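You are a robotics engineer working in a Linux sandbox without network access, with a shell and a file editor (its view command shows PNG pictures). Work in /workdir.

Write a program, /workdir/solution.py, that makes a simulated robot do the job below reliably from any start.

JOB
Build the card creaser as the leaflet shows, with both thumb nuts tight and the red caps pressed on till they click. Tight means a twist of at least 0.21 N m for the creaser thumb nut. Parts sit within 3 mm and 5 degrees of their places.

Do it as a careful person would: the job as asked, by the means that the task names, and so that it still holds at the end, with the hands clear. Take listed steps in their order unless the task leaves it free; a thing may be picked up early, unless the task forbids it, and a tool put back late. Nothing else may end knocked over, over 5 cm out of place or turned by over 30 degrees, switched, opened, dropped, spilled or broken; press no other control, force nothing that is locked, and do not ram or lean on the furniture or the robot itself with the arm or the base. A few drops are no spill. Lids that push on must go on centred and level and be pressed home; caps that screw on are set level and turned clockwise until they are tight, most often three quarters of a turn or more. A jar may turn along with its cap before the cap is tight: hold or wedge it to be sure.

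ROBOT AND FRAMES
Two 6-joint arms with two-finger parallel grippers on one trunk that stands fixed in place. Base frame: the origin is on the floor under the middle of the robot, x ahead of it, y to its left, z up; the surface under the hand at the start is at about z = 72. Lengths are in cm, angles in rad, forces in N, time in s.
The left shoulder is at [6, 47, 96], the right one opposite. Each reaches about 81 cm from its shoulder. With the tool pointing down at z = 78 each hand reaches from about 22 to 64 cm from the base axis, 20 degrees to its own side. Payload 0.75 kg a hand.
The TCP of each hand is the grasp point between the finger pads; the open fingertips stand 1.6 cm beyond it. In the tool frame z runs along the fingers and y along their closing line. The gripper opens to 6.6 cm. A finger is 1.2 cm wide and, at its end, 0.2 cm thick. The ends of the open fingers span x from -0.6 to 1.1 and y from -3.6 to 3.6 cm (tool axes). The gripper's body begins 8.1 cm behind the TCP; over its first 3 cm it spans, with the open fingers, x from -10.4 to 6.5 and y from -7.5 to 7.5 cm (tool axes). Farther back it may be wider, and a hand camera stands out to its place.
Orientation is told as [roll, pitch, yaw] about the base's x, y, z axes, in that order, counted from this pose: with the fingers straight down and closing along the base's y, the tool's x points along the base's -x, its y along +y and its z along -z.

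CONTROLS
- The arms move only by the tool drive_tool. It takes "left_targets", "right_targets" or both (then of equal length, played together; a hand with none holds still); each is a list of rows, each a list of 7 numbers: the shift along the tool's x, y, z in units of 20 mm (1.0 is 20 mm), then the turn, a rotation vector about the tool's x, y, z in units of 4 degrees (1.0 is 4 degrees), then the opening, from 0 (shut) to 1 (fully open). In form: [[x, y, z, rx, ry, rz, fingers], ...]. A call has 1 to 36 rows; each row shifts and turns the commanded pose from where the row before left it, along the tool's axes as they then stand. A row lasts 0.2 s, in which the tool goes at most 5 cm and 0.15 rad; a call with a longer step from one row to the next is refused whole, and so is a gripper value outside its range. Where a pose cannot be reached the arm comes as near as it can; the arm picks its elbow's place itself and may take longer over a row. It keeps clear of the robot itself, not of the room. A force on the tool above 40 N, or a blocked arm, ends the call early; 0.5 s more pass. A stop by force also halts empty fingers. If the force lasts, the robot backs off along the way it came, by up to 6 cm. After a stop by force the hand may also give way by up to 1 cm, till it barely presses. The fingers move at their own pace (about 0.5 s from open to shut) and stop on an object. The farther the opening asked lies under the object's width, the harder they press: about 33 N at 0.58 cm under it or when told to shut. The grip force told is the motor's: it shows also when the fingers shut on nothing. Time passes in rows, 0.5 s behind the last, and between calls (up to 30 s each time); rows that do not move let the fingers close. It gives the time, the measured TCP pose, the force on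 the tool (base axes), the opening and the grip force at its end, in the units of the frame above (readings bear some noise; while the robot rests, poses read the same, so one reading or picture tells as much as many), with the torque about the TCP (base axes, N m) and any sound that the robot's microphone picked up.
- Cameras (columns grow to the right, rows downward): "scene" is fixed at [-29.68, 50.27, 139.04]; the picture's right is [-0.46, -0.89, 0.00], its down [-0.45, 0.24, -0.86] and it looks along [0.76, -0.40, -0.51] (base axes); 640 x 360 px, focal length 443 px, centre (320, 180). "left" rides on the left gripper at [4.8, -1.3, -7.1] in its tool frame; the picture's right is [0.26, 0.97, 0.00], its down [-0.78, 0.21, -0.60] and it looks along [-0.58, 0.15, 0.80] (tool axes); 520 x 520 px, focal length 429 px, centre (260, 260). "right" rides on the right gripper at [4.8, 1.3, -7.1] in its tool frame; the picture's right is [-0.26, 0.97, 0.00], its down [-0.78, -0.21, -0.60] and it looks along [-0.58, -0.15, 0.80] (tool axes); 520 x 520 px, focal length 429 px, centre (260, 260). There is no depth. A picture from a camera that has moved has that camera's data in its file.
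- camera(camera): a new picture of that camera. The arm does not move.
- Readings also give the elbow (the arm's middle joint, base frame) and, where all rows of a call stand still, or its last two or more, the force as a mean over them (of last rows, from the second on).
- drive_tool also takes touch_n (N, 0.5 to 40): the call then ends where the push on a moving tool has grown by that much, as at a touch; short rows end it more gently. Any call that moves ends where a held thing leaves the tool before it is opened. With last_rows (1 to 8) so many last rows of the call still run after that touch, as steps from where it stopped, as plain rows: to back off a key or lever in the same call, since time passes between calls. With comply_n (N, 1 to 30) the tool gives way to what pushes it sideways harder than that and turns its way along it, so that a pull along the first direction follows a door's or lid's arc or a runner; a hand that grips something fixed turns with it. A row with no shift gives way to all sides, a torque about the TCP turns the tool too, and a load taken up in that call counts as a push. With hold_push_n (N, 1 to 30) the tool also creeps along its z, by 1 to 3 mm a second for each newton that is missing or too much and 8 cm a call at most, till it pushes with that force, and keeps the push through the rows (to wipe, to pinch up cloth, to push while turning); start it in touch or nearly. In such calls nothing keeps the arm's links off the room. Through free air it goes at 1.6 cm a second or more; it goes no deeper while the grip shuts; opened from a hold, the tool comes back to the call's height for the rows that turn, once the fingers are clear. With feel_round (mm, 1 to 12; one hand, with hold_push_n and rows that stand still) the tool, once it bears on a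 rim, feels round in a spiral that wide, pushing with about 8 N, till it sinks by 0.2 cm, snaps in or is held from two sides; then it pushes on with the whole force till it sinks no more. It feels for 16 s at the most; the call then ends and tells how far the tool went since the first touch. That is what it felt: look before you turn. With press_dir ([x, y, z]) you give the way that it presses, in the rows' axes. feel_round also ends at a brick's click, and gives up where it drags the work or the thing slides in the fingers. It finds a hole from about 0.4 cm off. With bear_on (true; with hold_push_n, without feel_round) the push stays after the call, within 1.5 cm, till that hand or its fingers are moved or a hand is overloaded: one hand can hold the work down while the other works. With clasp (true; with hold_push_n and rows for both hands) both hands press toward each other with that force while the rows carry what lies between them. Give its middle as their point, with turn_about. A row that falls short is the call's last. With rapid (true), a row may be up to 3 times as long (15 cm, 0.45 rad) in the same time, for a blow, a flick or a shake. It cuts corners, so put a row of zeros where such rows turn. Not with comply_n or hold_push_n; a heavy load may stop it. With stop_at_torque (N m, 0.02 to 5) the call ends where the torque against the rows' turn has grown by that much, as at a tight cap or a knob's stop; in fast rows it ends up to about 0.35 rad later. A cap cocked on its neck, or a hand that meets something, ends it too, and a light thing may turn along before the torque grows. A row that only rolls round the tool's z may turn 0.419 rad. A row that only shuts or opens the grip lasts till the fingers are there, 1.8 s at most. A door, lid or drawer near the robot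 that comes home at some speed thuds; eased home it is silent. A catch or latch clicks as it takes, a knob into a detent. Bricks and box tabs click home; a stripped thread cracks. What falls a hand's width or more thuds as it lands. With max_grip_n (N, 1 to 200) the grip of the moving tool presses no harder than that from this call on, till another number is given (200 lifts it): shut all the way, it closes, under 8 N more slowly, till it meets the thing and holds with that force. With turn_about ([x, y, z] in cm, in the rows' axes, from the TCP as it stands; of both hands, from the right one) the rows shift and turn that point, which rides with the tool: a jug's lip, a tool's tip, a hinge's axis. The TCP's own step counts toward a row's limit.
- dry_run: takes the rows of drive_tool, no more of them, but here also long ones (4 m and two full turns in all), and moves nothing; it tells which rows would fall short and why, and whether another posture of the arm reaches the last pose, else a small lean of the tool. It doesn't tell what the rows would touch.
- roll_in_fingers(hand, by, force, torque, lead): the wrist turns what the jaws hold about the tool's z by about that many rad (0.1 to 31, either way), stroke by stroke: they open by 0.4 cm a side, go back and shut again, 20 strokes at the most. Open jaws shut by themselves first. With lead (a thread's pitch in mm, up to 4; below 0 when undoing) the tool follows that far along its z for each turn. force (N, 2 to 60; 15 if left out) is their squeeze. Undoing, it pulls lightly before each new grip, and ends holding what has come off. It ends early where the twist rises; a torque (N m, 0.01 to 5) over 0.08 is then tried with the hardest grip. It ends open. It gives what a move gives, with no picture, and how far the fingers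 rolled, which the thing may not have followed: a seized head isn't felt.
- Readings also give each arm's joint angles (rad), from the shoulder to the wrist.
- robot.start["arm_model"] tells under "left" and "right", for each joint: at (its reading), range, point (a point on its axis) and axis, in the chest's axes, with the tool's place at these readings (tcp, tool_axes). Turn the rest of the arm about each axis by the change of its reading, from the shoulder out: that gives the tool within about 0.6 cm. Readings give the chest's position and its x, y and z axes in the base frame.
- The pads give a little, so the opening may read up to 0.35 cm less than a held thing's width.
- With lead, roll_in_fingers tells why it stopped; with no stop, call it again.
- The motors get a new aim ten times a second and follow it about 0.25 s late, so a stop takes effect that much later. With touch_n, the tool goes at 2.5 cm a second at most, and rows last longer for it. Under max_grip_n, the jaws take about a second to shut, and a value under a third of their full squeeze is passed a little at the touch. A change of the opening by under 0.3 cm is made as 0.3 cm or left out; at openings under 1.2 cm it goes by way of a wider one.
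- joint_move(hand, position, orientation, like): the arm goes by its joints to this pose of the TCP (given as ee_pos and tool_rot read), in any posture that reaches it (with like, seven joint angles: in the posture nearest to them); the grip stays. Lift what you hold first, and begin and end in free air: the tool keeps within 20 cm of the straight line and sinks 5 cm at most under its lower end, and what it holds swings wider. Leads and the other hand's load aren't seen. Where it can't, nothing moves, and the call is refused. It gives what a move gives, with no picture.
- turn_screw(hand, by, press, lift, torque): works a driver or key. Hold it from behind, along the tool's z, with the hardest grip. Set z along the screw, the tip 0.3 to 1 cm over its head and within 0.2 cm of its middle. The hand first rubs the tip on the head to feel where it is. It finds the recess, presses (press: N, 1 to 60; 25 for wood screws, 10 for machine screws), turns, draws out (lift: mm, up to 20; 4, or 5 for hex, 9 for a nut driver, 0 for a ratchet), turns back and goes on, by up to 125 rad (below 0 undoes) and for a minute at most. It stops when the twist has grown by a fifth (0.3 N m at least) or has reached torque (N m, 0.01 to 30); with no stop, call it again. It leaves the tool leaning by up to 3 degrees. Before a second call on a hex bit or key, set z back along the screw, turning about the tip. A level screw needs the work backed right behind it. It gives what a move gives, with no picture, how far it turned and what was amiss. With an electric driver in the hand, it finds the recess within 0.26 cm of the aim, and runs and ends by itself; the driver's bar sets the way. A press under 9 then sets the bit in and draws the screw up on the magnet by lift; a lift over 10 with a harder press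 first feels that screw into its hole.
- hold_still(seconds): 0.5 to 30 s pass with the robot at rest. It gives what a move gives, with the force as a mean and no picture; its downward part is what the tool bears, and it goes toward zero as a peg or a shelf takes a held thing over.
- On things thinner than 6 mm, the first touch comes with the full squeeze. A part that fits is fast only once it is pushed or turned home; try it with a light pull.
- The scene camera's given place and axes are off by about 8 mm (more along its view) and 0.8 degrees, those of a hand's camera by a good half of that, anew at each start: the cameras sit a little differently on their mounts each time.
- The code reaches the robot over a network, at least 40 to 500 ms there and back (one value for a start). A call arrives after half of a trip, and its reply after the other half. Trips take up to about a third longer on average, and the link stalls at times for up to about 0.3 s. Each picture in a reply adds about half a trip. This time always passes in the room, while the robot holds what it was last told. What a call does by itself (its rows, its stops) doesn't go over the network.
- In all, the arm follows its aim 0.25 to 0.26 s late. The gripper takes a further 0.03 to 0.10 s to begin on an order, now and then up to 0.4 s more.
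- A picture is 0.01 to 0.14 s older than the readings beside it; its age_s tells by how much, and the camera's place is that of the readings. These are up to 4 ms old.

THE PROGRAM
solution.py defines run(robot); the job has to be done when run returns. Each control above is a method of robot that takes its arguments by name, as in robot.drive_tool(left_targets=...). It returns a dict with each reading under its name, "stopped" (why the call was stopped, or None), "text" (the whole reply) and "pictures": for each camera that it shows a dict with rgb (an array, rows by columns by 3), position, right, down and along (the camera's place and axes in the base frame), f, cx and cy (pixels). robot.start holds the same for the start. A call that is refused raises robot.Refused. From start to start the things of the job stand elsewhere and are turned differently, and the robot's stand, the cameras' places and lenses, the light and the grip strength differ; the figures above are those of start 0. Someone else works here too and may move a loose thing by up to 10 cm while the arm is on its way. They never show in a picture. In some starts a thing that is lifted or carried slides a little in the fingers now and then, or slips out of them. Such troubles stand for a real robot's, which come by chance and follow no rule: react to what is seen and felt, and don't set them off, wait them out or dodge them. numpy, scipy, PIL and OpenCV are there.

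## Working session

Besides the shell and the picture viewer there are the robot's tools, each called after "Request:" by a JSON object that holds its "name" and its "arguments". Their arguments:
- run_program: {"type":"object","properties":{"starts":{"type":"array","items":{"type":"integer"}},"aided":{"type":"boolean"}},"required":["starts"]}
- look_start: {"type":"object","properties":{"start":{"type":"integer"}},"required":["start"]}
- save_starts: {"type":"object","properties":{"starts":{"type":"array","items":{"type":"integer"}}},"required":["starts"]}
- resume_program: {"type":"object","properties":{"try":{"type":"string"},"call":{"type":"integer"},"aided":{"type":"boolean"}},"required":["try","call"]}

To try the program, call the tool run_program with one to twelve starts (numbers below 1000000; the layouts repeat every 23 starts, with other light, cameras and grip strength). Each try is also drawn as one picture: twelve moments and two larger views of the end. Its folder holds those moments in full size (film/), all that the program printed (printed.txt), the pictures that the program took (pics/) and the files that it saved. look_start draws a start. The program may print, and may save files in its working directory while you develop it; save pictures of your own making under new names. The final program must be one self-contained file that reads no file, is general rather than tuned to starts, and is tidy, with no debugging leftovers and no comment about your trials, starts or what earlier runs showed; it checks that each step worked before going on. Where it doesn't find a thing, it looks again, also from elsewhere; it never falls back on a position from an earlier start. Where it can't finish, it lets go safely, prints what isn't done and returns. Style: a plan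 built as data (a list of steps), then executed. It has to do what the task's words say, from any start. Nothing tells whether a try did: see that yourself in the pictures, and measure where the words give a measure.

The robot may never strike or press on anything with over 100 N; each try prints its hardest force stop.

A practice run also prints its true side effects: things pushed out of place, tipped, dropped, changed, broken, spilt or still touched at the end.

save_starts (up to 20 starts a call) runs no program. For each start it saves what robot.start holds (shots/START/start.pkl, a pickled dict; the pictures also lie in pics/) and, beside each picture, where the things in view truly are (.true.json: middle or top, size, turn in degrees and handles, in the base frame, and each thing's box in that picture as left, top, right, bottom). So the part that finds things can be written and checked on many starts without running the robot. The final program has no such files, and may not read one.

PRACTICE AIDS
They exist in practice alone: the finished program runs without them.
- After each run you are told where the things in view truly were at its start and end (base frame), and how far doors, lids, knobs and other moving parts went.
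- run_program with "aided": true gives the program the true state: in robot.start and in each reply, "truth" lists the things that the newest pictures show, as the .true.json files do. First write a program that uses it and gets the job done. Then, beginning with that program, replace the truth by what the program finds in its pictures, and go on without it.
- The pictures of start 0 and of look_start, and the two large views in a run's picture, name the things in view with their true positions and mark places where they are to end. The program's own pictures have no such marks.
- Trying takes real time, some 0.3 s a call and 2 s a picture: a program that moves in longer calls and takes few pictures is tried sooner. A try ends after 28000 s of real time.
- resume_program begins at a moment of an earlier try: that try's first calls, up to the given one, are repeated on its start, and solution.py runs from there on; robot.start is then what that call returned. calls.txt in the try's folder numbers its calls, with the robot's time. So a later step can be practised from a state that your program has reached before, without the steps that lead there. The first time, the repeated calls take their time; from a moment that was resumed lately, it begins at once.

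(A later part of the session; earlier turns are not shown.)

Request:
{"name": "run_program", "arguments": {"starts": [46,47,48,49,50,51,52,53,54,55,56,57], "aided": true}}

```text
start 46: the program ran to its end; ended at 2570 s after 1073 calls; force stops 0; side effects: none; picture: runs/037_start46/film.png
truly, at the start (base frame, cm): steel axle middle [56.0, -26.5, 79.0], turned -90.0 degrees; steel axle middle [56.0, -32.5, 79.0], turned -90.0 degrees; creasing wheel middle [38.0, 25.0, 73.9], turned -90.0 degrees; spacer ring middle [31.7, 27.0, 73.4], turned -179.0 degrees; creasing wheel middle [49.0, 9.6, 73.9], turned 179.0 degrees; spacer ring middle [52.6, -5.0, 73.9], turned 104.0 degrees; creasing wheel middle [33.2, -10.4, 73.9], turned 108.0 degrees; spacer ring middle [59.9, 10.1, 73.9], turned 115.0 degrees; creasing wheel middle [49.1, 27.3, 73.9], turned -161.0 degrees; spacer ring middle [40.6, 6.4, 73.9], turned -33.0 degrees; creasing wheel middle [37.8, 17.1, 73.9], turned -151.0 degrees; spacer ring middle [61.3, 20.3, 73.9], turned -137.0 degrees; post sleeve middle [43.3, -26.6, 76.8], turned -52.0 degrees; post sleeve middle [48.0, -37.8, 76.8], turned -103.0 degrees; bridge plate middle [63.3, -13.1, 73.4], turned -85.0 degrees; feed guide middle [56.0, -39.0, 77.8], turned -90.0 degrees
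truly, at the end (base frame, cm): steel axle middle [45.5, -10.1, 78.9], turned -10.0 degrees; steel axle middle [45.4, -5.7, 78.9], turned -43.0 degrees; creasing wheel middle [45.4, -5.7, 78.5], turned 59.0 degrees; creasing wheel middle [45.3, -5.7, 81.3], turned 104.0 degrees; creasing wheel middle [45.4, -5.7, 75.7], turned 137.0 degrees; spacer ring middle [45.5, -10.0, 81.3], turned 113.0 degrees; creasing wheel middle [45.5, -10.0, 79.9], turned -175.0 degrees; creasing wheel middle [45.5, -10.0, 77.1], turned 46.0 degrees; post sleeve middle [45.5, -15.3, 78.6], turned 11.0 degrees; post sleeve middle [45.3, -0.3, 78.6], turned -6.0 degrees; bridge plate middle [64.5, -6.8, 72.5], turned -88.0 degrees; feed guide middle [55.8, -39.0, 77.8], turned -90.0 degrees; creaser thumb nut middle [31.1, -20.7, 73.5], turned -92.0 degrees; creaser thumb nut middle [31.6, -37.9, 73.3], turned 27.0 degrees; axle cap middle [38.0, -45.6, 74.1], turned -20.0 degrees; axle cap middle [62.1, -39.3, 74.1], turned 66.0 degrees
Stopped because the bridge took too many moves. Not done: bridge, left nut, right nut, left cap, right cap, feed guide

start 47: the program ran to its end; ended at 471 s after 208 calls; force stops 0; side effects: none; picture: runs/037_start47/film.png
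truly, at the start (base frame, cm): steel axle middle [46.0, -26.5, 79.0], turned -90.0 degrees; steel axle middle [46.0, -32.5, 79.0], turned -90.0 degrees; creasing wheel middle [28.0, 25.0, 73.9], turned -90.0 degrees; spacer ring middle [51.5, 23.1, 73.9], turned 19.0 degrees; creasing wheel middle [23.3, 13.7, 73.9], turned 82.0 degrees; spacer ring middle [53.2, -0.8, 73.5], turned 94.0 degrees; creasing wheel middle [23.3, -16.5, 73.9], turned -67.0 degrees; spacer ring middle [34.2, 18.0, 73.9], turned -139.0 degrees; creasing wheel middle [36.5, 25.0, 73.9], turned -90.0 degrees; spacer ring middle [45.7, 24.0, 73.9], turned -16.0 degrees; creasing wheel middle [53.0, 11.6, 73.7], turned 61.0 degrees; spacer ring middle [34.0, 5.0, 73.9], turned 73.0 degrees; post sleeve middle [51.2, -15.2, 76.8], turned -79.0 degrees; post sleeve middle [42.8, -51.4, 73.1], turned -1.0 degrees; bridge plate middle [46.5, -9.0, 73.7], turned -90.0 degrees; feed guide middle [46.0, -39.0, 77.8], turned -90.0 degrees
truly, at the end (base frame, cm): steel axle middle [42.9, -22.3, 73.7], turned -68.0 degrees; steel axle middle [46.0, -32.5, 79.0], turned -90.0 degrees; creasing wheel middle [28.0, 25.0, 73.9], turned -90.0 degrees; spacer ring middle [51.5, 23.1, 73.9], turned 19.0 degrees; creasing wheel middle [23.3, 13.7, 73.9], turned 82.0 degrees; spacer ring middle [53.2, -0.8, 73.5], turned 94.0 degrees; creasing wheel middle [23.3, -16.5, 73.9], turned -67.0 degrees; spacer ring middle [34.2, 18.0, 73.9], turned -139.0 degrees; creasing wheel middle [36.5, 25.0, 73.9], turned -90.0 degrees; spacer ring middle [45.7, 24.0, 73.9], turned -16.0 degrees; creasing wheel middle [53.0, 11.6, 73.7], turned 61.0 degrees; spacer ring middle [34.0, 5.0, 73.9], turned 73.0 degrees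; post sleeve middle [51.2, -15.2, 76.8], turned -79.0 degrees; post sleeve middle [42.8, -51.4, 73.1], turned -1.0 degrees; bridge plate middle [46.5, -9.0, 73.7], turned -90.0 degrees; feed guide middle [46.0, -39.0, 77.8], turned -90.0 degrees
Traceback (most recent call last):
  File "solution.py", line 683, in likeness
    apart = np.min([(((tones - middle) / spread) ** 2).sum(-1) for middle, spread in np.float32(kind.tones)], 0)
ValueError: zero-size array to reduction operation minimum which has no identity

start 48: the program ran to its end; ended at 3004 s after 1268 calls; force stops 0; side effects: none; picture: runs/037_start48/film.png
truly, at the start (base frame, cm): steel axle middle [51.0, -31.5, 79.0], turned -90.0 degrees; steel axle middle [51.0, -37.5, 79.0], turned -90.0 degrees; creasing wheel middle [27.7, 23.1, 73.9], turned -147.0 degrees; spacer ring middle [31.4, 9.1, 73.9], turned 12.0 degrees; creasing wheel middle [49.9, 2.1, 73.9], turned -71.0 degrees; spacer ring middle [27.9, 1.7, 73.9], turned -133.0 degrees; creasing wheel middle [43.1, 11.7, 73.9], turned 126.0 degrees; spacer ring middle [54.7, 15.0, 73.9], turned -128.0 degrees; creasing wheel middle [42.2, 24.6, 73.9], turned -166.0 degrees; spacer ring middle [39.2, 0.0, 73.9], turned -172.0 degrees; creasing wheel middle [26.6, -6.9, 73.5], turned 154.0 degrees; spacer ring middle [59.2, -1.1, 73.4], turned -86.0 degrees; post sleeve middle [30.6, -16.5, 76.8], turned 106.0 degrees; post sleeve middle [27.8, -22.9, 76.8], turned -76.0 degrees; bridge plate middle [56.0, -17.8, 73.7], turned 93.0 degrees; feed guide middle [51.0, -44.0, 77.8], turned -90.0 degrees
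truly, at the end (base frame, cm): steel axle middle [40.6, -15.0, 78.9], turned -55.0 degrees; steel axle middle [40.6, -10.6, 78.9], turned -31.0 degrees; creasing wheel middle [40.6, -10.6, 78.5], turned 3.0 degrees; creasing wheel middle [40.5, -15.0, 77.1], turned 166.0 degrees; creasing wheel middle [40.6, -10.6, 81.3], turned 172.0 degrees; creasing wheel middle [40.5, -15.0, 79.9], turned 55.0 degrees; creasing wheel middle [40.5, -10.7, 75.7], turned 96.0 degrees; spacer ring middle [40.6, -15.0, 81.3], turned -51.0 degrees; post sleeve middle [40.5, -20.3, 78.6], turned 141.0 degrees; post sleeve middle [40.5, -5.3, 78.6], turned -24.0 degrees; bridge plate middle [40.6, -12.8, 82.6], turned 90.0 degrees; feed guide middle [35.7, -14.0, 77.7], turned -90.0 degrees; creaser thumb nut middle [40.6, -5.4, 83.9], turned 37.0 degrees; creaser thumb nut middle [40.5, -20.4, 83.9], turned -111.0 degrees; axle cap middle [40.6, -15.0, 84.2], turned -147.0 degrees; axle cap middle [40.6, -10.6, 84.2], turned 31.0 degrees
The creaser is built.

start 49: the program ran to its end; ended at 1896 s after 826 calls; force stops 0; side effects: none; picture: runs/037_start49/film.png
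truly, at the start (base frame, cm): steel axle middle [56.0, -16.5, 79.0], turned -90.0 degrees; steel axle middle [56.0, -22.5, 79.0], turned -90.0 degrees; creasing wheel middle [34.1, 39.3, 73.9], turned -83.0 degrees; spacer ring middle [35.1, 12.1, 73.9], turned 146.0 degrees; creasing wheel middle [61.5, 16.9, 73.9], turned -157.0 degrees; spacer ring middle [49.2, 39.6, 73.9], turned 1.0 degrees; creasing wheel middle [62.1, 32.2, 73.9], turned 31.0 degrees; spacer ring middle [36.1, 26.7, 73.9], turned -57.0 degrees; creasing wheel middle [42.1, 37.4, 73.9], turned -172.0 degrees; spacer ring middle [39.0, 19.7, 73.9], turned -151.0 degrees; creasing wheel middle [47.4, 26.5, 73.9], turned -113.0 degrees; spacer ring middle [32.7, 3.5, 73.9], turned 55.0 degrees; post sleeve middle [43.0, -13.1, 76.8], turned 21.0 degrees; post sleeve middle [61.3, -10.4, 76.8], turned 97.0 degrees; bridge plate middle [61.4, 4.4, 73.7], turned 13.0 degrees; feed guide middle [56.0, -29.0, 77.8], turned -90.0 degrees
truly, at the end (base frame, cm): steel axle middle [45.5, 4.2, 78.9], turned -34.0 degrees; steel axle middle [45.5, -0.2, 78.9], turned -42.0 degrees; creasing wheel middle [45.5, 4.2, 75.7], turned 53.0 degrees; creasing wheel middle [45.5, 4.3, 81.3], turned 127.0 degrees; creasing wheel middle [45.5, -0.2, 79.9], turned 3.0 degrees; creasing wheel middle [45.5, -0.2, 77.1], turned -142.0 degrees; spacer ring middle [45.5, -0.2, 81.3], turned 133.0 degrees; creasing wheel middle [45.5, 4.2, 78.5], turned -143.0 degrees; post sleeve middle [45.5, -5.5, 78.6], turned 35.0 degrees; post sleeve middle [45.6, 9.5, 78.6], turned 95.0 degrees; bridge plate middle [62.2, 3.6, 73.7], turned 18.0 degrees; feed guide middle [55.7, -29.2, 77.8], turned -89.0 degrees; creaser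 thumb nut middle [35.1, -0.2, 74.0], turned -162.0 degrees; creaser thumb nut middle [62.1, -37.1, 73.1], turned -11.0 degrees; axle cap middle [42.1, -30.5, 74.1], turned -159.0 degrees; axle cap middle [42.7, -35.7, 74.1], turned 90.0 degrees
Stopped because no bridge was found that the arms can bring to its place. Not done: bridge, left nut, right nut, left cap, right cap, feed guide

start 50: the program ran to its end; ended at 4268 s after 1733 calls; force stops 0; side effects: none; picture: runs/037_start50/film.png
truly, at the start (base frame, cm): steel axle middle [46.0, -16.5, 79.0], turned -90.0 degrees; steel axle middle [46.0, -22.5, 79.0], turned -90.0 degrees; creasing wheel middle [23.4, 35.6, 73.9], turned 120.0 degrees; spacer ring middle [47.7, 14.1, 73.9], turned -143.0 degrees; creasing wheel middle [28.0, 26.5, 73.9], turned -90.0 degrees; spacer ring middle [53.3, 5.6, 73.4], turned -176.0 degrees; creasing wheel middle [47.1, 29.2, 73.9], turned 168.0 degrees; spacer ring middle [36.7, 28.1, 73.9], turned 174.0 degrees; creasing wheel middle [53.7, 21.7, 73.5], turned 164.0 degrees; spacer ring middle [52.2, -0.3, 73.9], turned -86.0 degrees; creasing wheel middle [36.9, 18.2, 73.9], turned 71.0 degrees; spacer ring middle [36.3, 36.5, 73.9], turned 146.0 degrees; post sleeve middle [23.7, 3.8, 76.8], turned 53.0 degrees; post sleeve middle [39.1, -30.0, 76.8], turned 47.0 degrees; bridge plate middle [46.5, 1.0, 73.7], turned -90.0 degrees; feed guide middle [46.0, -29.0, 77.8], turned -90.0 degrees
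truly, at the end (base frame, cm): steel axle middle [37.2, 0.5, 78.9], turned -33.0 degrees; creasing wheel middle [37.2, 0.5, 79.9], turned -157.0 degrees; creasing wheel middle [37.6, 4.8, 78.5], turned -111.0 degrees; creasing wheel middle [37.2, 0.4, 77.1], turned 149.0 degrees; creasing wheel middle [37.5, 4.8, 81.3], turned 55.0 degrees; creasing wheel middle [37.6, 4.8, 75.7], turned 177.0 degrees; post sleeve middle [38.1, 10.1, 78.6], turned -12.0 degrees; post sleeve middle [36.7, -4.8, 78.6], turned 90.0 degrees; bridge plate middle [37.4, 2.7, 82.6], turned -96.0 degrees; feed guide middle [46.1, -29.4, 77.8], turned -90.0 degrees; creaser thumb nut middle [38.1, 10.1, 83.9], turned -160.0 degrees; creaser thumb nut middle [36.7, -4.8, 83.9], turned -167.0 degrees; axle cap middle [25.4, 0.1, 74.1], turned 98.0 degrees; axle cap middle [37.6, 4.8, 84.2], turned -10.0 degrees; red carton top front flap middle [59.4, 25.0, 91.9], turned to -52.8 degrees (shut 90.0, open 0.0); beech axle block middle [46.1, -23.4, 74.6], turned -90.0 degrees
truly, parts that move: red carton top front flap turns from 90 (shut) to 0 (open) degrees: -52.8 at the start, -52.8 to -52.8 on the way, -52.8 at the end
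Stopped because the cap didn't go on. Not done: right cap, feed guide

start 51: the program ran to its end; ended at 1084 s after 430 calls; force stops 0; side effects: none; picture: runs/037_start51/film.png
truly, at the start (base frame, cm): steel axle middle [61.0, -11.5, 79.0], turned -90.0 degrees; steel axle middle [61.0, -17.5, 79.0], turned -90.0 degrees; creasing wheel middle [39.1, 19.8, 73.9], turned -180.0 degrees; spacer ring middle [36.6, 39.9, 73.4], turned -160.0 degrees; creasing wheel middle [65.9, 24.1, 73.9], turned 176.0 degrees; spacer ring middle [52.4, 21.3, 73.9], turned -23.0 degrees; creasing wheel middle [39.0, 11.8, 73.9], turned 78.0 degrees; spacer ring middle [67.1, 9.0, 73.9], turned -43.0 degrees; creasing wheel middle [38.4, 29.6, 73.9], turned -98.0 degrees; spacer ring middle [52.8, 33.8, 73.9], turned -54.0 degrees; creasing wheel middle [45.2, 37.6, 73.9], turned 44.0 degrees; spacer ring middle [45.1, 22.9, 73.9], turned 177.0 degrees; post sleeve middle [47.7, -7.9, 76.8], turned 151.0 degrees; post sleeve middle [41.3, -29.5, 76.8], turned 45.0 degrees; bridge plate middle [61.5, 6.0, 73.7], turned -90.0 degrees; feed guide middle [61.0, -24.0, 77.8], turned -90.0 degrees
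truly, at the end (base frame, cm): steel axle middle [50.2, 9.3, 79.0], turned -55.0 degrees; steel axle middle [52.1, 10.4, 75.5], turned -22.0 degrees; creasing wheel middle [39.1, 19.8, 73.9], turned -180.0 degrees; spacer ring middle [59.3, 39.7, 73.9], turned -166.0 degrees; creasing wheel middle [65.9, 24.1, 73.9], turned 176.0 degrees; spacer ring middle [52.4, 21.3, 73.9], turned -23.0 degrees; creasing wheel middle [50.3, 9.3, 77.9], turned 49.0 degrees; spacer ring middle [67.1, 9.0, 73.9], turned -43.0 degrees; creasing wheel middle [50.4, 9.2, 76.5], turned -7.0 degrees; creasing wheel middle [45.2, 37.6, 73.9], turned 44.0 degrees; spacer ring middle [51.1, 3.8, 75.7], turned -145.0 degrees; post sleeve middle [47.7, -7.9, 76.8], turned 151.0 degrees; post sleeve middle [41.3, -29.5, 76.8], turned 45.0 degrees; bridge plate middle [61.5, 6.0, 73.7], turned -90.0 degrees; feed guide middle [60.9, -24.1, 77.8], turned -90.0 degrees; creaser thumb nut middle [36.5, -24.0, 73.3], turned -25.0 degrees
Traceback (most recent call last):
  File "solution.py", line 1600, in recover
    self.search(part.kind, part.centre)
    ~~~~~~~~~~~^^^^^^^^^^^^^^^^^^^^^^^^
  File "solution.py", line 1586, in search
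    found = find_parts(kind, views, low, high, self.ground, self.things(), 1)
  File "solution.py", line 1012, in find_parts
    parts += [part] * (len(parts) < count and part.score > LIKELY and apart(part.pose, parts))
             ~~~~~~~^~~~~~~~~~~~~~~~~~~~~~~~~~~~~~~~~~~~~~~~~~~~~~~~~~~~~~~~~~~~~~~~~~~~~~~~~~
TypeError: can't multiply sequence by non-int of type 'numpy.bool'

start 52: the program ran to its end; ended at 2762 s after 1201 calls; force stops 0; side effects: none; picture: runs/037_start52/film.png
truly, at the start (base frame, cm): steel axle middle [56.0, -31.5, 79.0], turned -90.0 degrees; steel axle middle [56.0, -37.5, 79.0], turned -90.0 degrees; creasing wheel middle [40.2, 24.0, 73.9], turned -80.0 degrees; spacer ring middle [61.0, 7.0, 73.9], turned 49.0 degrees; creasing wheel middle [31.9, -5.9, 73.7], turned -10.0 degrees; spacer ring middle [33.5, 8.1, 73.9], turned 59.0 degrees; creasing wheel middle [40.4, 3.6, 73.9], turned -94.0 degrees; spacer ring middle [58.6, -9.5, 73.9], turned -142.0 degrees; creasing wheel middle [50.8, 25.8, 73.6], turned -86.0 degrees; spacer ring middle [57.8, -0.4, 73.9], turned 102.0 degrees; creasing wheel middle [46.5, 11.5, 73.9], turned -90.0 degrees; spacer ring middle [35.4, 13.7, 73.9], turned -50.0 degrees; post sleeve middle [39.4, -49.7, 76.8], turned -41.0 degrees; post sleeve middle [61.6, -40.1, 76.8], turned 160.0 degrees; bridge plate middle [60.5, -21.2, 73.7], turned -174.0 degrees; feed guide middle [56.0, -44.0, 77.8], turned -90.0 degrees
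truly, at the end (base frame, cm): steel axle middle [43.1, -16.7, 78.9], turned -51.0 degrees; steel axle middle [44.2, -12.5, 78.9], turned -26.0 degrees; creasing wheel middle [43.0, -16.7, 79.9], turned -63.0 degrees; creasing wheel middle [44.2, -12.5, 75.7], turned 67.0 degrees; creasing wheel middle [43.0, -16.7, 77.1], turned 147.0 degrees; creasing wheel middle [44.2, -12.5, 78.5], turned 95.0 degrees; spacer ring middle [43.0, -16.7, 81.3], turned 44.0 degrees; creasing wheel middle [44.2, -12.5, 81.3], turned -73.0 degrees; post sleeve middle [41.6, -21.8, 78.6], turned 5.0 degrees; post sleeve middle [45.6, -7.3, 78.6], turned -151.0 degrees; bridge plate middle [43.6, -14.5, 82.6], turned -105.0 degrees; feed guide middle [38.6, -14.5, 77.7], turned -105.0 degrees; creaser thumb nut middle [45.6, -7.4, 83.9], turned -148.0 degrees; creaser thumb nut middle [41.7, -21.9, 83.9], turned -24.0 degrees; axle cap middle [43.1, -16.7, 84.2], turned -153.0 degrees; axle cap middle [44.2, -12.5, 84.2], turned 125.0 degrees
The creaser is built.

start 53: the program ran to its end; ended at 3040 s after 1146 calls; force stops 0; side effects: none; picture: runs/037_start53/film.png
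truly, at the start (base frame, cm): steel axle middle [51.0, -21.5, 79.0], turned -90.0 degrees; steel axle middle [51.0, -27.5, 79.0], turned -90.0 degrees; creasing wheel middle [48.4, 25.3, 73.9], turned 92.0 degrees; spacer ring middle [54.4, 23.3, 73.9], turned 107.0 degrees; creasing wheel middle [34.0, 26.1, 73.9], turned 93.0 degrees; spacer ring middle [26.7, 17.2, 73.4], turned 80.0 degrees; creasing wheel middle [41.9, 12.1, 73.9], turned -10.0 degrees; spacer ring middle [29.3, 1.3, 73.9], turned 39.0 degrees; creasing wheel middle [41.5, 30.0, 73.9], turned -90.0 degrees; spacer ring middle [56.4, -9.5, 73.9], turned -64.0 degrees; creasing wheel middle [41.5, 21.5, 73.9], turned -90.0 degrees; spacer ring middle [55.3, 17.9, 73.9], turned 155.0 degrees; post sleeve middle [28.9, -9.4, 76.8], turned -30.0 degrees; post sleeve middle [28.0, -26.1, 76.8], turned -166.0 degrees; bridge plate middle [55.9, 1.1, 73.7], turned 140.0 degrees; feed guide middle [51.0, -34.0, 77.8], turned -90.0 degrees
truly, at the end (base frame, cm): creasing wheel middle [40.4, -0.8, 78.5], turned 61.0 degrees; creasing wheel middle [40.4, -0.8, 81.3], turned -6.0 degrees; spacer ring middle [40.5, -5.3, 81.3], turned -75.0 degrees; creasing wheel middle [40.5, -5.3, 77.1], turned 5.0 degrees; creasing wheel middle [40.5, -5.3, 79.9], turned 167.0 degrees; creasing wheel middle [40.4, -0.8, 75.7], turned 37.0 degrees; post sleeve middle [40.3, 4.5, 78.6], turned -16.0 degrees; post sleeve middle [40.5, -10.5, 78.6], turned -128.0 degrees; bridge plate middle [40.5, -3.1, 82.6], turned 91.0 degrees; feed guide middle [29.0, -7.5, 73.4], turned 174.0 degrees; creaser thumb nut middle [40.3, 4.5, 83.9], turned -172.0 degrees; creaser thumb nut middle [40.5, -10.5, 83.9], turned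 -154.0 degrees; axle cap middle [40.6, -5.4, 84.2], turned 45.0 degrees; axle cap middle [40.4, -0.8, 84.3], turned 22.0 degrees; creaser base middle [38.8, -3.0, 79.0], turned -89.0 degrees; plywood fitting board middle [42.5, -3.0, 72.6], turned -90.0 degrees
Traceback (most recent call last):
  File "solution.py", line 1600, in recover
    self.search(part.kind, part.centre)
    ~~~~~~~~~~~^^^^^^^^^^^^^^^^^^^^^^^^
  File "solution.py", line 1586, in search
    found = find_parts(kind, views, low, high, self.ground, self.things(), 1)
  File "solution.py", line 1012, in find_parts
    parts += [part] * (len(parts) < count and part.score > LIKELY and apart(part.pose, parts))
             ~~~~~~~^~~~~~~~~~~~~~~~~~~~~~~~~~~~~~~~~~~~~~~~~~~~~~~~~~~~~~~~~~~~~~~~~~~~~~~~~~
TypeError: can't multiply sequence by non-int of type 'numpy.bool'

start 54: the program ran to its end; ended at 4607 s after 1797 calls; force stops 0; side effects: none; picture: runs/037_start54/film.png
truly, at the start (base frame, cm): steel axle middle [61.0, -21.5, 79.0], turned -90.0 degrees; steel axle middle [61.0, -27.5, 79.0], turned -90.0 degrees; creasing wheel middle [43.0, 25.2, 73.9], turned -93.0 degrees; spacer ring middle [45.3, 33.8, 73.9], turned -43.0 degrees; creasing wheel middle [61.8, 10.6, 73.9], turned -1.0 degrees; spacer ring middle [36.1, 7.0, 73.4], turned 85.0 degrees; creasing wheel middle [43.9, -17.9, 73.9], turned -16.0 degrees; spacer ring middle [36.1, 18.8, 73.4], turned 94.0 degrees; creasing wheel middle [52.9, 34.6, 73.9], turned 83.0 degrees; spacer ring middle [59.7, 18.2, 73.9], turned -163.0 degrees; creasing wheel middle [51.5, 21.5, 73.9], turned -90.0 degrees; spacer ring middle [66.3, 24.0, 73.9], turned 108.0 degrees; post sleeve middle [39.7, -44.8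, 73.1], turned 174.0 degrees; post sleeve middle [39.5, -35.2, 76.8], turned -171.0 degrees; bridge plate middle [68.0, -9.6, 73.6], turned -173.0 degrees; feed guide middle [61.0, -34.0, 77.8], turned -90.0 degrees
truly, at the end (base frame, cm): creasing wheel middle [51.4, -5.6, 77.1], turned -15.0 degrees; spacer ring middle [51.3, -5.6, 75.7], turned -72.0 degrees; creasing wheel middle [53.4, -1.6, 81.3], turned -58.0 degrees; spacer ring middle [51.4, -5.6, 81.3], turned -176.0 degrees; creasing wheel middle [53.4, -1.7, 75.7], turned 78.0 degrees; spacer ring middle [51.4, -5.5, 78.5], turned -26.0 degrees; creasing wheel middle [53.4, -1.7, 78.5], turned 58.0 degrees; spacer ring middle [53.4, -1.7, 77.1], turned 138.0 degrees; creasing wheel middle [51.4, -5.5, 79.9], turned -71.0 degrees; spacer ring middle [53.4, -1.6, 79.9], turned 81.0 degrees; post sleeve middle [48.9, -10.3, 78.6], turned 53.0 degrees; post sleeve middle [55.8, 3.1, 78.5], turned -74.0 degrees; bridge plate middle [52.4, -3.6, 82.6], turned -118.0 degrees; feed guide middle [40.2, -5.6, 74.8], turned -2.0 degrees; creaser thumb nut middle [55.8, 3.1, 83.9], turned -126.0 degrees; creaser thumb nut middle [48.9, -10.3, 83.9], turned 75.0 degrees
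Traceback (most recent call last):
  File "solution.py", line 1600, in recover
    self.search(part.kind, part.centre)
    ~~~~~~~~~~~^^^^^^^^^^^^^^^^^^^^^^^^
  File "solution.py", line 1586, in search
    found = find_parts(kind, views, low, high, self.ground, self.things(), 1)
  File "solution.py", line 1012, in find_parts
    parts += [part] * (len(parts) < count and part.score > LIKELY and apart(part.pose, parts))
             ~~~~~~~^~~~~~~~~~~~~~~~~~~~~~~~~~~~~~~~~~~~~~~~~~~~~~~~~~~~~~~~~~~~~~~~~~~~~~~~~~
TypeError: can't multiply sequence by non-int of type 'numpy.bool'

start 55: the program ran to its end; ended at 2666 s after 1138 calls; force stops 0; side effects: none; picture: runs/037_start55/film.png
truly, at the start (base frame, cm): steel axle middle [51.0, -26.5, 79.0], turned -90.0 degrees; steel axle middle [51.0, -32.5, 79.0], turned -90.0 degrees; creasing wheel middle [30.3, 18.9, 73.9], turned -1.0 degrees; spacer ring middle [30.4, 2.6, 73.9], turned -100.0 degrees; creasing wheel middle [28.5, -4.0, 73.9], turned 85.0 degrees; spacer ring middle [56.4, 10.2, 73.9], turned -163.0 degrees; creasing wheel middle [43.2, 6.4, 73.9], turned -170.0 degrees; spacer ring middle [42.8, 16.6, 73.9], turned 118.0 degrees; creasing wheel middle [41.1, 22.7, 73.9], turned 8.0 degrees; spacer ring middle [56.8, 23.5, 73.9], turned -169.0 degrees; creasing wheel middle [50.2, 21.0, 73.9], turned 111.0 degrees; spacer ring middle [56.8, -3.9, 73.9], turned 160.0 degrees; post sleeve middle [30.0, -12.5, 76.8], turned 82.0 degrees; post sleeve middle [61.4, -10.1, 73.1], turned -86.0 degrees; bridge plate middle [51.5, -9.0, 73.7], turned -90.0 degrees; feed guide middle [51.0, -39.0, 77.8], turned -90.0 degrees
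truly, at the end (base frame, cm): steel axle middle [39.7, -10.2, 78.9], turned -40.0 degrees; steel axle middle [39.3, -5.8, 78.9], turned -27.0 degrees; creasing wheel middle [39.6, -10.2, 79.9], turned -177.0 degrees; creasing wheel middle [39.3, -5.8, 75.7], turned 119.0 degrees; spacer ring middle [39.3, -5.8, 79.9], turned 170.0 degrees; creasing wheel middle [39.6, -10.2, 77.1], turned -136.0 degrees; creasing wheel middle [39.3, -5.8, 78.5], turned 163.0 degrees; spacer ring middle [39.7, -10.2, 81.3], turned -163.0 degrees; creasing wheel middle [39.3, -5.8, 81.3], turned 115.0 degrees; post sleeve middle [38.8, -0.5, 78.6], turned 103.0 degrees; post sleeve middle [40.1, -15.4, 78.6], turned -179.0 degrees; bridge plate middle [39.5, -8.0, 82.6], turned -85.0 degrees; feed guide middle [50.9, -39.0, 77.8], turned -90.0 degrees; creaser thumb nut middle [44.7, -2.2, 74.7], turned 95.0 degrees; creaser thumb nut middle [38.9, -0.5, 83.9], turned -132.0 degrees; axle cap middle [45.2, -28.1, 74.1], turned -51.0 degrees
Traceback (most recent call last):
  File "solution.py", line 1600, in recover
    self.search(part.kind, part.centre)
    ~~~~~~~~~~~^^^^^^^^^^^^^^^^^^^^^^^^
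  File "solution.py", line 1586, in search
    found = find_parts(kind, views, low, high, self.ground, self.things(), 1)
  File "solution.py", line 1012, in find_parts
    parts += [part] * (len(parts) < count and part.score > LIKELY and apart(part.pose, parts))
             ~~~~~~~^~~~~~~~~~~~~~~~~~~~~~~~~~~~~~~~~~~~~~~~~~~~~~~~~~~~~~~~~~~~~~~~~~~~~~~~~~
TypeError: can't multiply sequence by non-int of type 'numpy.bool'

start 56: the program ran to its end; ended at 556 s after 246 calls; force stops 0; side effects: none; picture: runs/037_start56/film.png
truly, at the start (base frame, cm): steel axle middle [51.0, -21.5, 79.0], turned -90.0 degrees; steel axle middle [51.0, -27.5, 79.0], turned -90.0 degrees; creasing wheel middle [43.1, 29.8, 73.9], turned -125.0 degrees; spacer ring middle [38.6, 15.9, 73.9], turned 75.0 degrees; creasing wheel middle [31.7, 23.0, 73.9], turned 2.0 degrees; spacer ring middle [55.0, 11.2, 73.9], turned -55.0 degrees; creasing wheel middle [28.8, 12.9, 73.9], turned 179.0 degrees; spacer ring middle [56.8, 20.0, 73.9], turned -134.0 degrees; creasing wheel middle [58.6, 29.1, 73.5], turned -161.0 degrees; spacer ring middle [50.0, 11.4, 73.9], turned -90.0 degrees; creasing wheel middle [34.4, 34.0, 73.9], turned -130.0 degrees; spacer ring middle [48.4, 16.5, 73.9], turned 41.0 degrees; post sleeve middle [56.2, -24.5, 76.8], turned 89.0 degrees; post sleeve middle [48.1, -0.1, 76.8], turned 109.0 degrees; bridge plate middle [57.6, -3.3, 73.7], turned 119.0 degrees; feed guide middle [51.0, -34.0, 77.8], turned -90.0 degrees
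truly, at the end (base frame, cm): steel axle middle [40.3, -5.2, 79.0], turned -33.0 degrees; steel axle middle [42.3, -6.5, 75.5], turned -164.0 degrees; creasing wheel middle [43.1, 29.8, 73.9], turned -125.0 degrees; spacer ring middle [40.4, -5.2, 76.5], turned -179.0 degrees; creasing wheel middle [31.7, 23.0, 73.9], turned 2.0 degrees; spacer ring middle [55.0, 11.2, 73.9], turned -55.0 degrees; creasing wheel middle [28.8, 12.9, 73.9], turned 179.0 degrees; spacer ring middle [56.8, 20.0, 73.9], turned -134.0 degrees; creasing wheel middle [58.6, 29.1, 73.5], turned -161.0 degrees; spacer ring middle [40.3, -5.2, 77.9], turned -135.0 degrees; creasing wheel middle [34.4, 34.0, 73.9], turned -130.0 degrees; spacer ring middle [48.4, 16.5, 73.9], turned 41.0 degrees; post sleeve middle [56.2, -24.5, 76.8], turned 89.0 degrees; post sleeve middle [48.1, -0.1, 76.8], turned 109.0 degrees; bridge plate middle [57.6, -3.3, 73.7], turned 119.0 degrees; feed guide middle [51.0, -34.0, 77.8], turned -90.0 degrees
Traceback (most recent call last):
  File "solution.py", line 1600, in recover
    self.search(part.kind, part.centre)
    ~~~~~~~~~~~^^^^^^^^^^^^^^^^^^^^^^^^
  File "solution.py", line 1586, in search
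    found = find_parts(kind, views, low, high, self.ground, self.things(), 1)
  File "solution.py", line 1012, in find_parts
    parts += [part] * (len(parts) < count and part.score > LIKELY and apart(part.pose, parts))
             ~~~~~~~^~~~~~~~~~~~~~~~~~~~~~~~~~~~~~~~~~~~~~~~~~~~~~~~~~~~~~~~~~~~~~~~~~~~~~~~~~
TypeError: can't multiply sequence by non-int of type 'numpy.bool'

start 57: the program ran to its end; ended at 3118 s after 1332 calls; force stops 0; side effects: none; picture: runs/037_start57/film.png
truly, at the start (base frame, cm): steel axle middle [51.0, -36.5, 79.0], turned -90.0 degrees; steel axle middle [51.0, -42.5, 79.0], turned -90.0 degrees; creasing wheel middle [28.3, -9.0, 73.9], turned 88.0 degrees; spacer ring middle [49.4, -6.3, 73.9], turned -135.0 degrees; creasing wheel middle [28.4, 18.3, 73.9], turned 165.0 degrees; spacer ring middle [56.2, 6.1, 73.9], turned 52.0 degrees; creasing wheel middle [41.1, 6.2, 73.9], turned 110.0 degrees; spacer ring middle [41.5, -5.1, 73.9], turned -62.0 degrees; creasing wheel middle [40.9, 19.3, 73.9], turned 71.0 degrees; spacer ring middle [31.9, 7.3, 73.9], turned -70.0 degrees; creasing wheel middle [49.7, 8.8, 73.9], turned -108.0 degrees; spacer ring middle [59.3, -22.9, 73.4], turned -84.0 degrees; post sleeve middle [29.3, -42.0, 76.8], turned 82.0 degrees; post sleeve middle [54.2, -60.4, 73.1], turned 17.0 degrees; bridge plate middle [51.5, -19.0, 73.7], turned -90.0 degrees; feed guide middle [51.0, -49.0, 77.8], turned -90.0 degrees
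truly, at the end (base frame, cm): creasing wheel middle [40.5, -15.7, 75.7], turned 150.0 degrees; creasing wheel middle [40.5, -20.2, 79.9], turned -180.0 degrees; creasing wheel middle [40.5, -20.1, 77.1], turned -10.0 degrees; creasing wheel middle [40.5, -15.7, 78.5], turned 72.0 degrees; creasing wheel middle [40.5, -15.7, 81.3], turned -123.0 degrees; post sleeve middle [40.5, -10.4, 78.6], turned 143.0 degrees; post sleeve middle [40.5, -25.4, 78.6], turned -52.0 degrees; bridge plate middle [40.4, -17.9, 82.6], turned -90.0 degrees; feed guide middle [36.3, -18.7, 78.5], turned -89.0 degrees; creaser thumb nut middle [40.5, -10.4, 83.9], turned 176.0 degrees; creaser thumb nut middle [40.5, -25.4, 83.9], turned 10.0 degrees; axle cap middle [40.5, -15.7, 84.2], turned -103.0 degrees; axle cap middle [40.5, -20.1, 84.2], turned 16.0 degrees; beech axle block middle [50.8, -43.0, 74.6], turned -90.0 degrees; creaser base middle [38.9, -17.9, 79.0], turned -90.0 degrees; plywood fitting board middle [42.5, -18.0, 72.6], turned -90.0 degrees
The creaser is built.
```

```bash
cd /workdir && ls && wc -l src/*
```

```text
build.py
dev
dv.py
exp_lib.py
fit0.py
found.pkl
kin.py
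lib.py
mont.py
pics
plan1.txt
plot.py
runs
shots
shp.py
solution.py
src
start0
sv.py
t1.py
t10.py
t11.py
t12.py
t13.py
t14.py
t15.py
t16.py
t17.py
t18.py
t19.py
t2.py
t20.py
t21.py
t22.py
t23.py
t24.py
t25.py
t26.py
t27.py
t28.py
t29.py
t3.py
t30.py
t31.py
t32.py
t33.py
t34.py
t35.py
t36.py
t37.py
t38.py
t39.py
t4.py
t40.py
t41.py
t42.py
t43.py
t44.py
t45.py
t46.py
t47.py
t48.py
t5.py
t6.py
t7.py
t7b.py
t8.py
tr.sh
truth.pkl
tv.py
v
   108 src/a_geom.py
   121 src/b_shapes.py
    82 src/c_parts.py
    65 src/d_links.py
    91 src/d_room.py
   148 src/e_arm.py
   146 src/f_view.py
    99 src/g_calibrate.py
   168 src/h_find.py
   198 src/i_plan.py
   126 src/m_bench.py
   260 src/n_handle.py
   403 src/p_build.py
  2015 total
```

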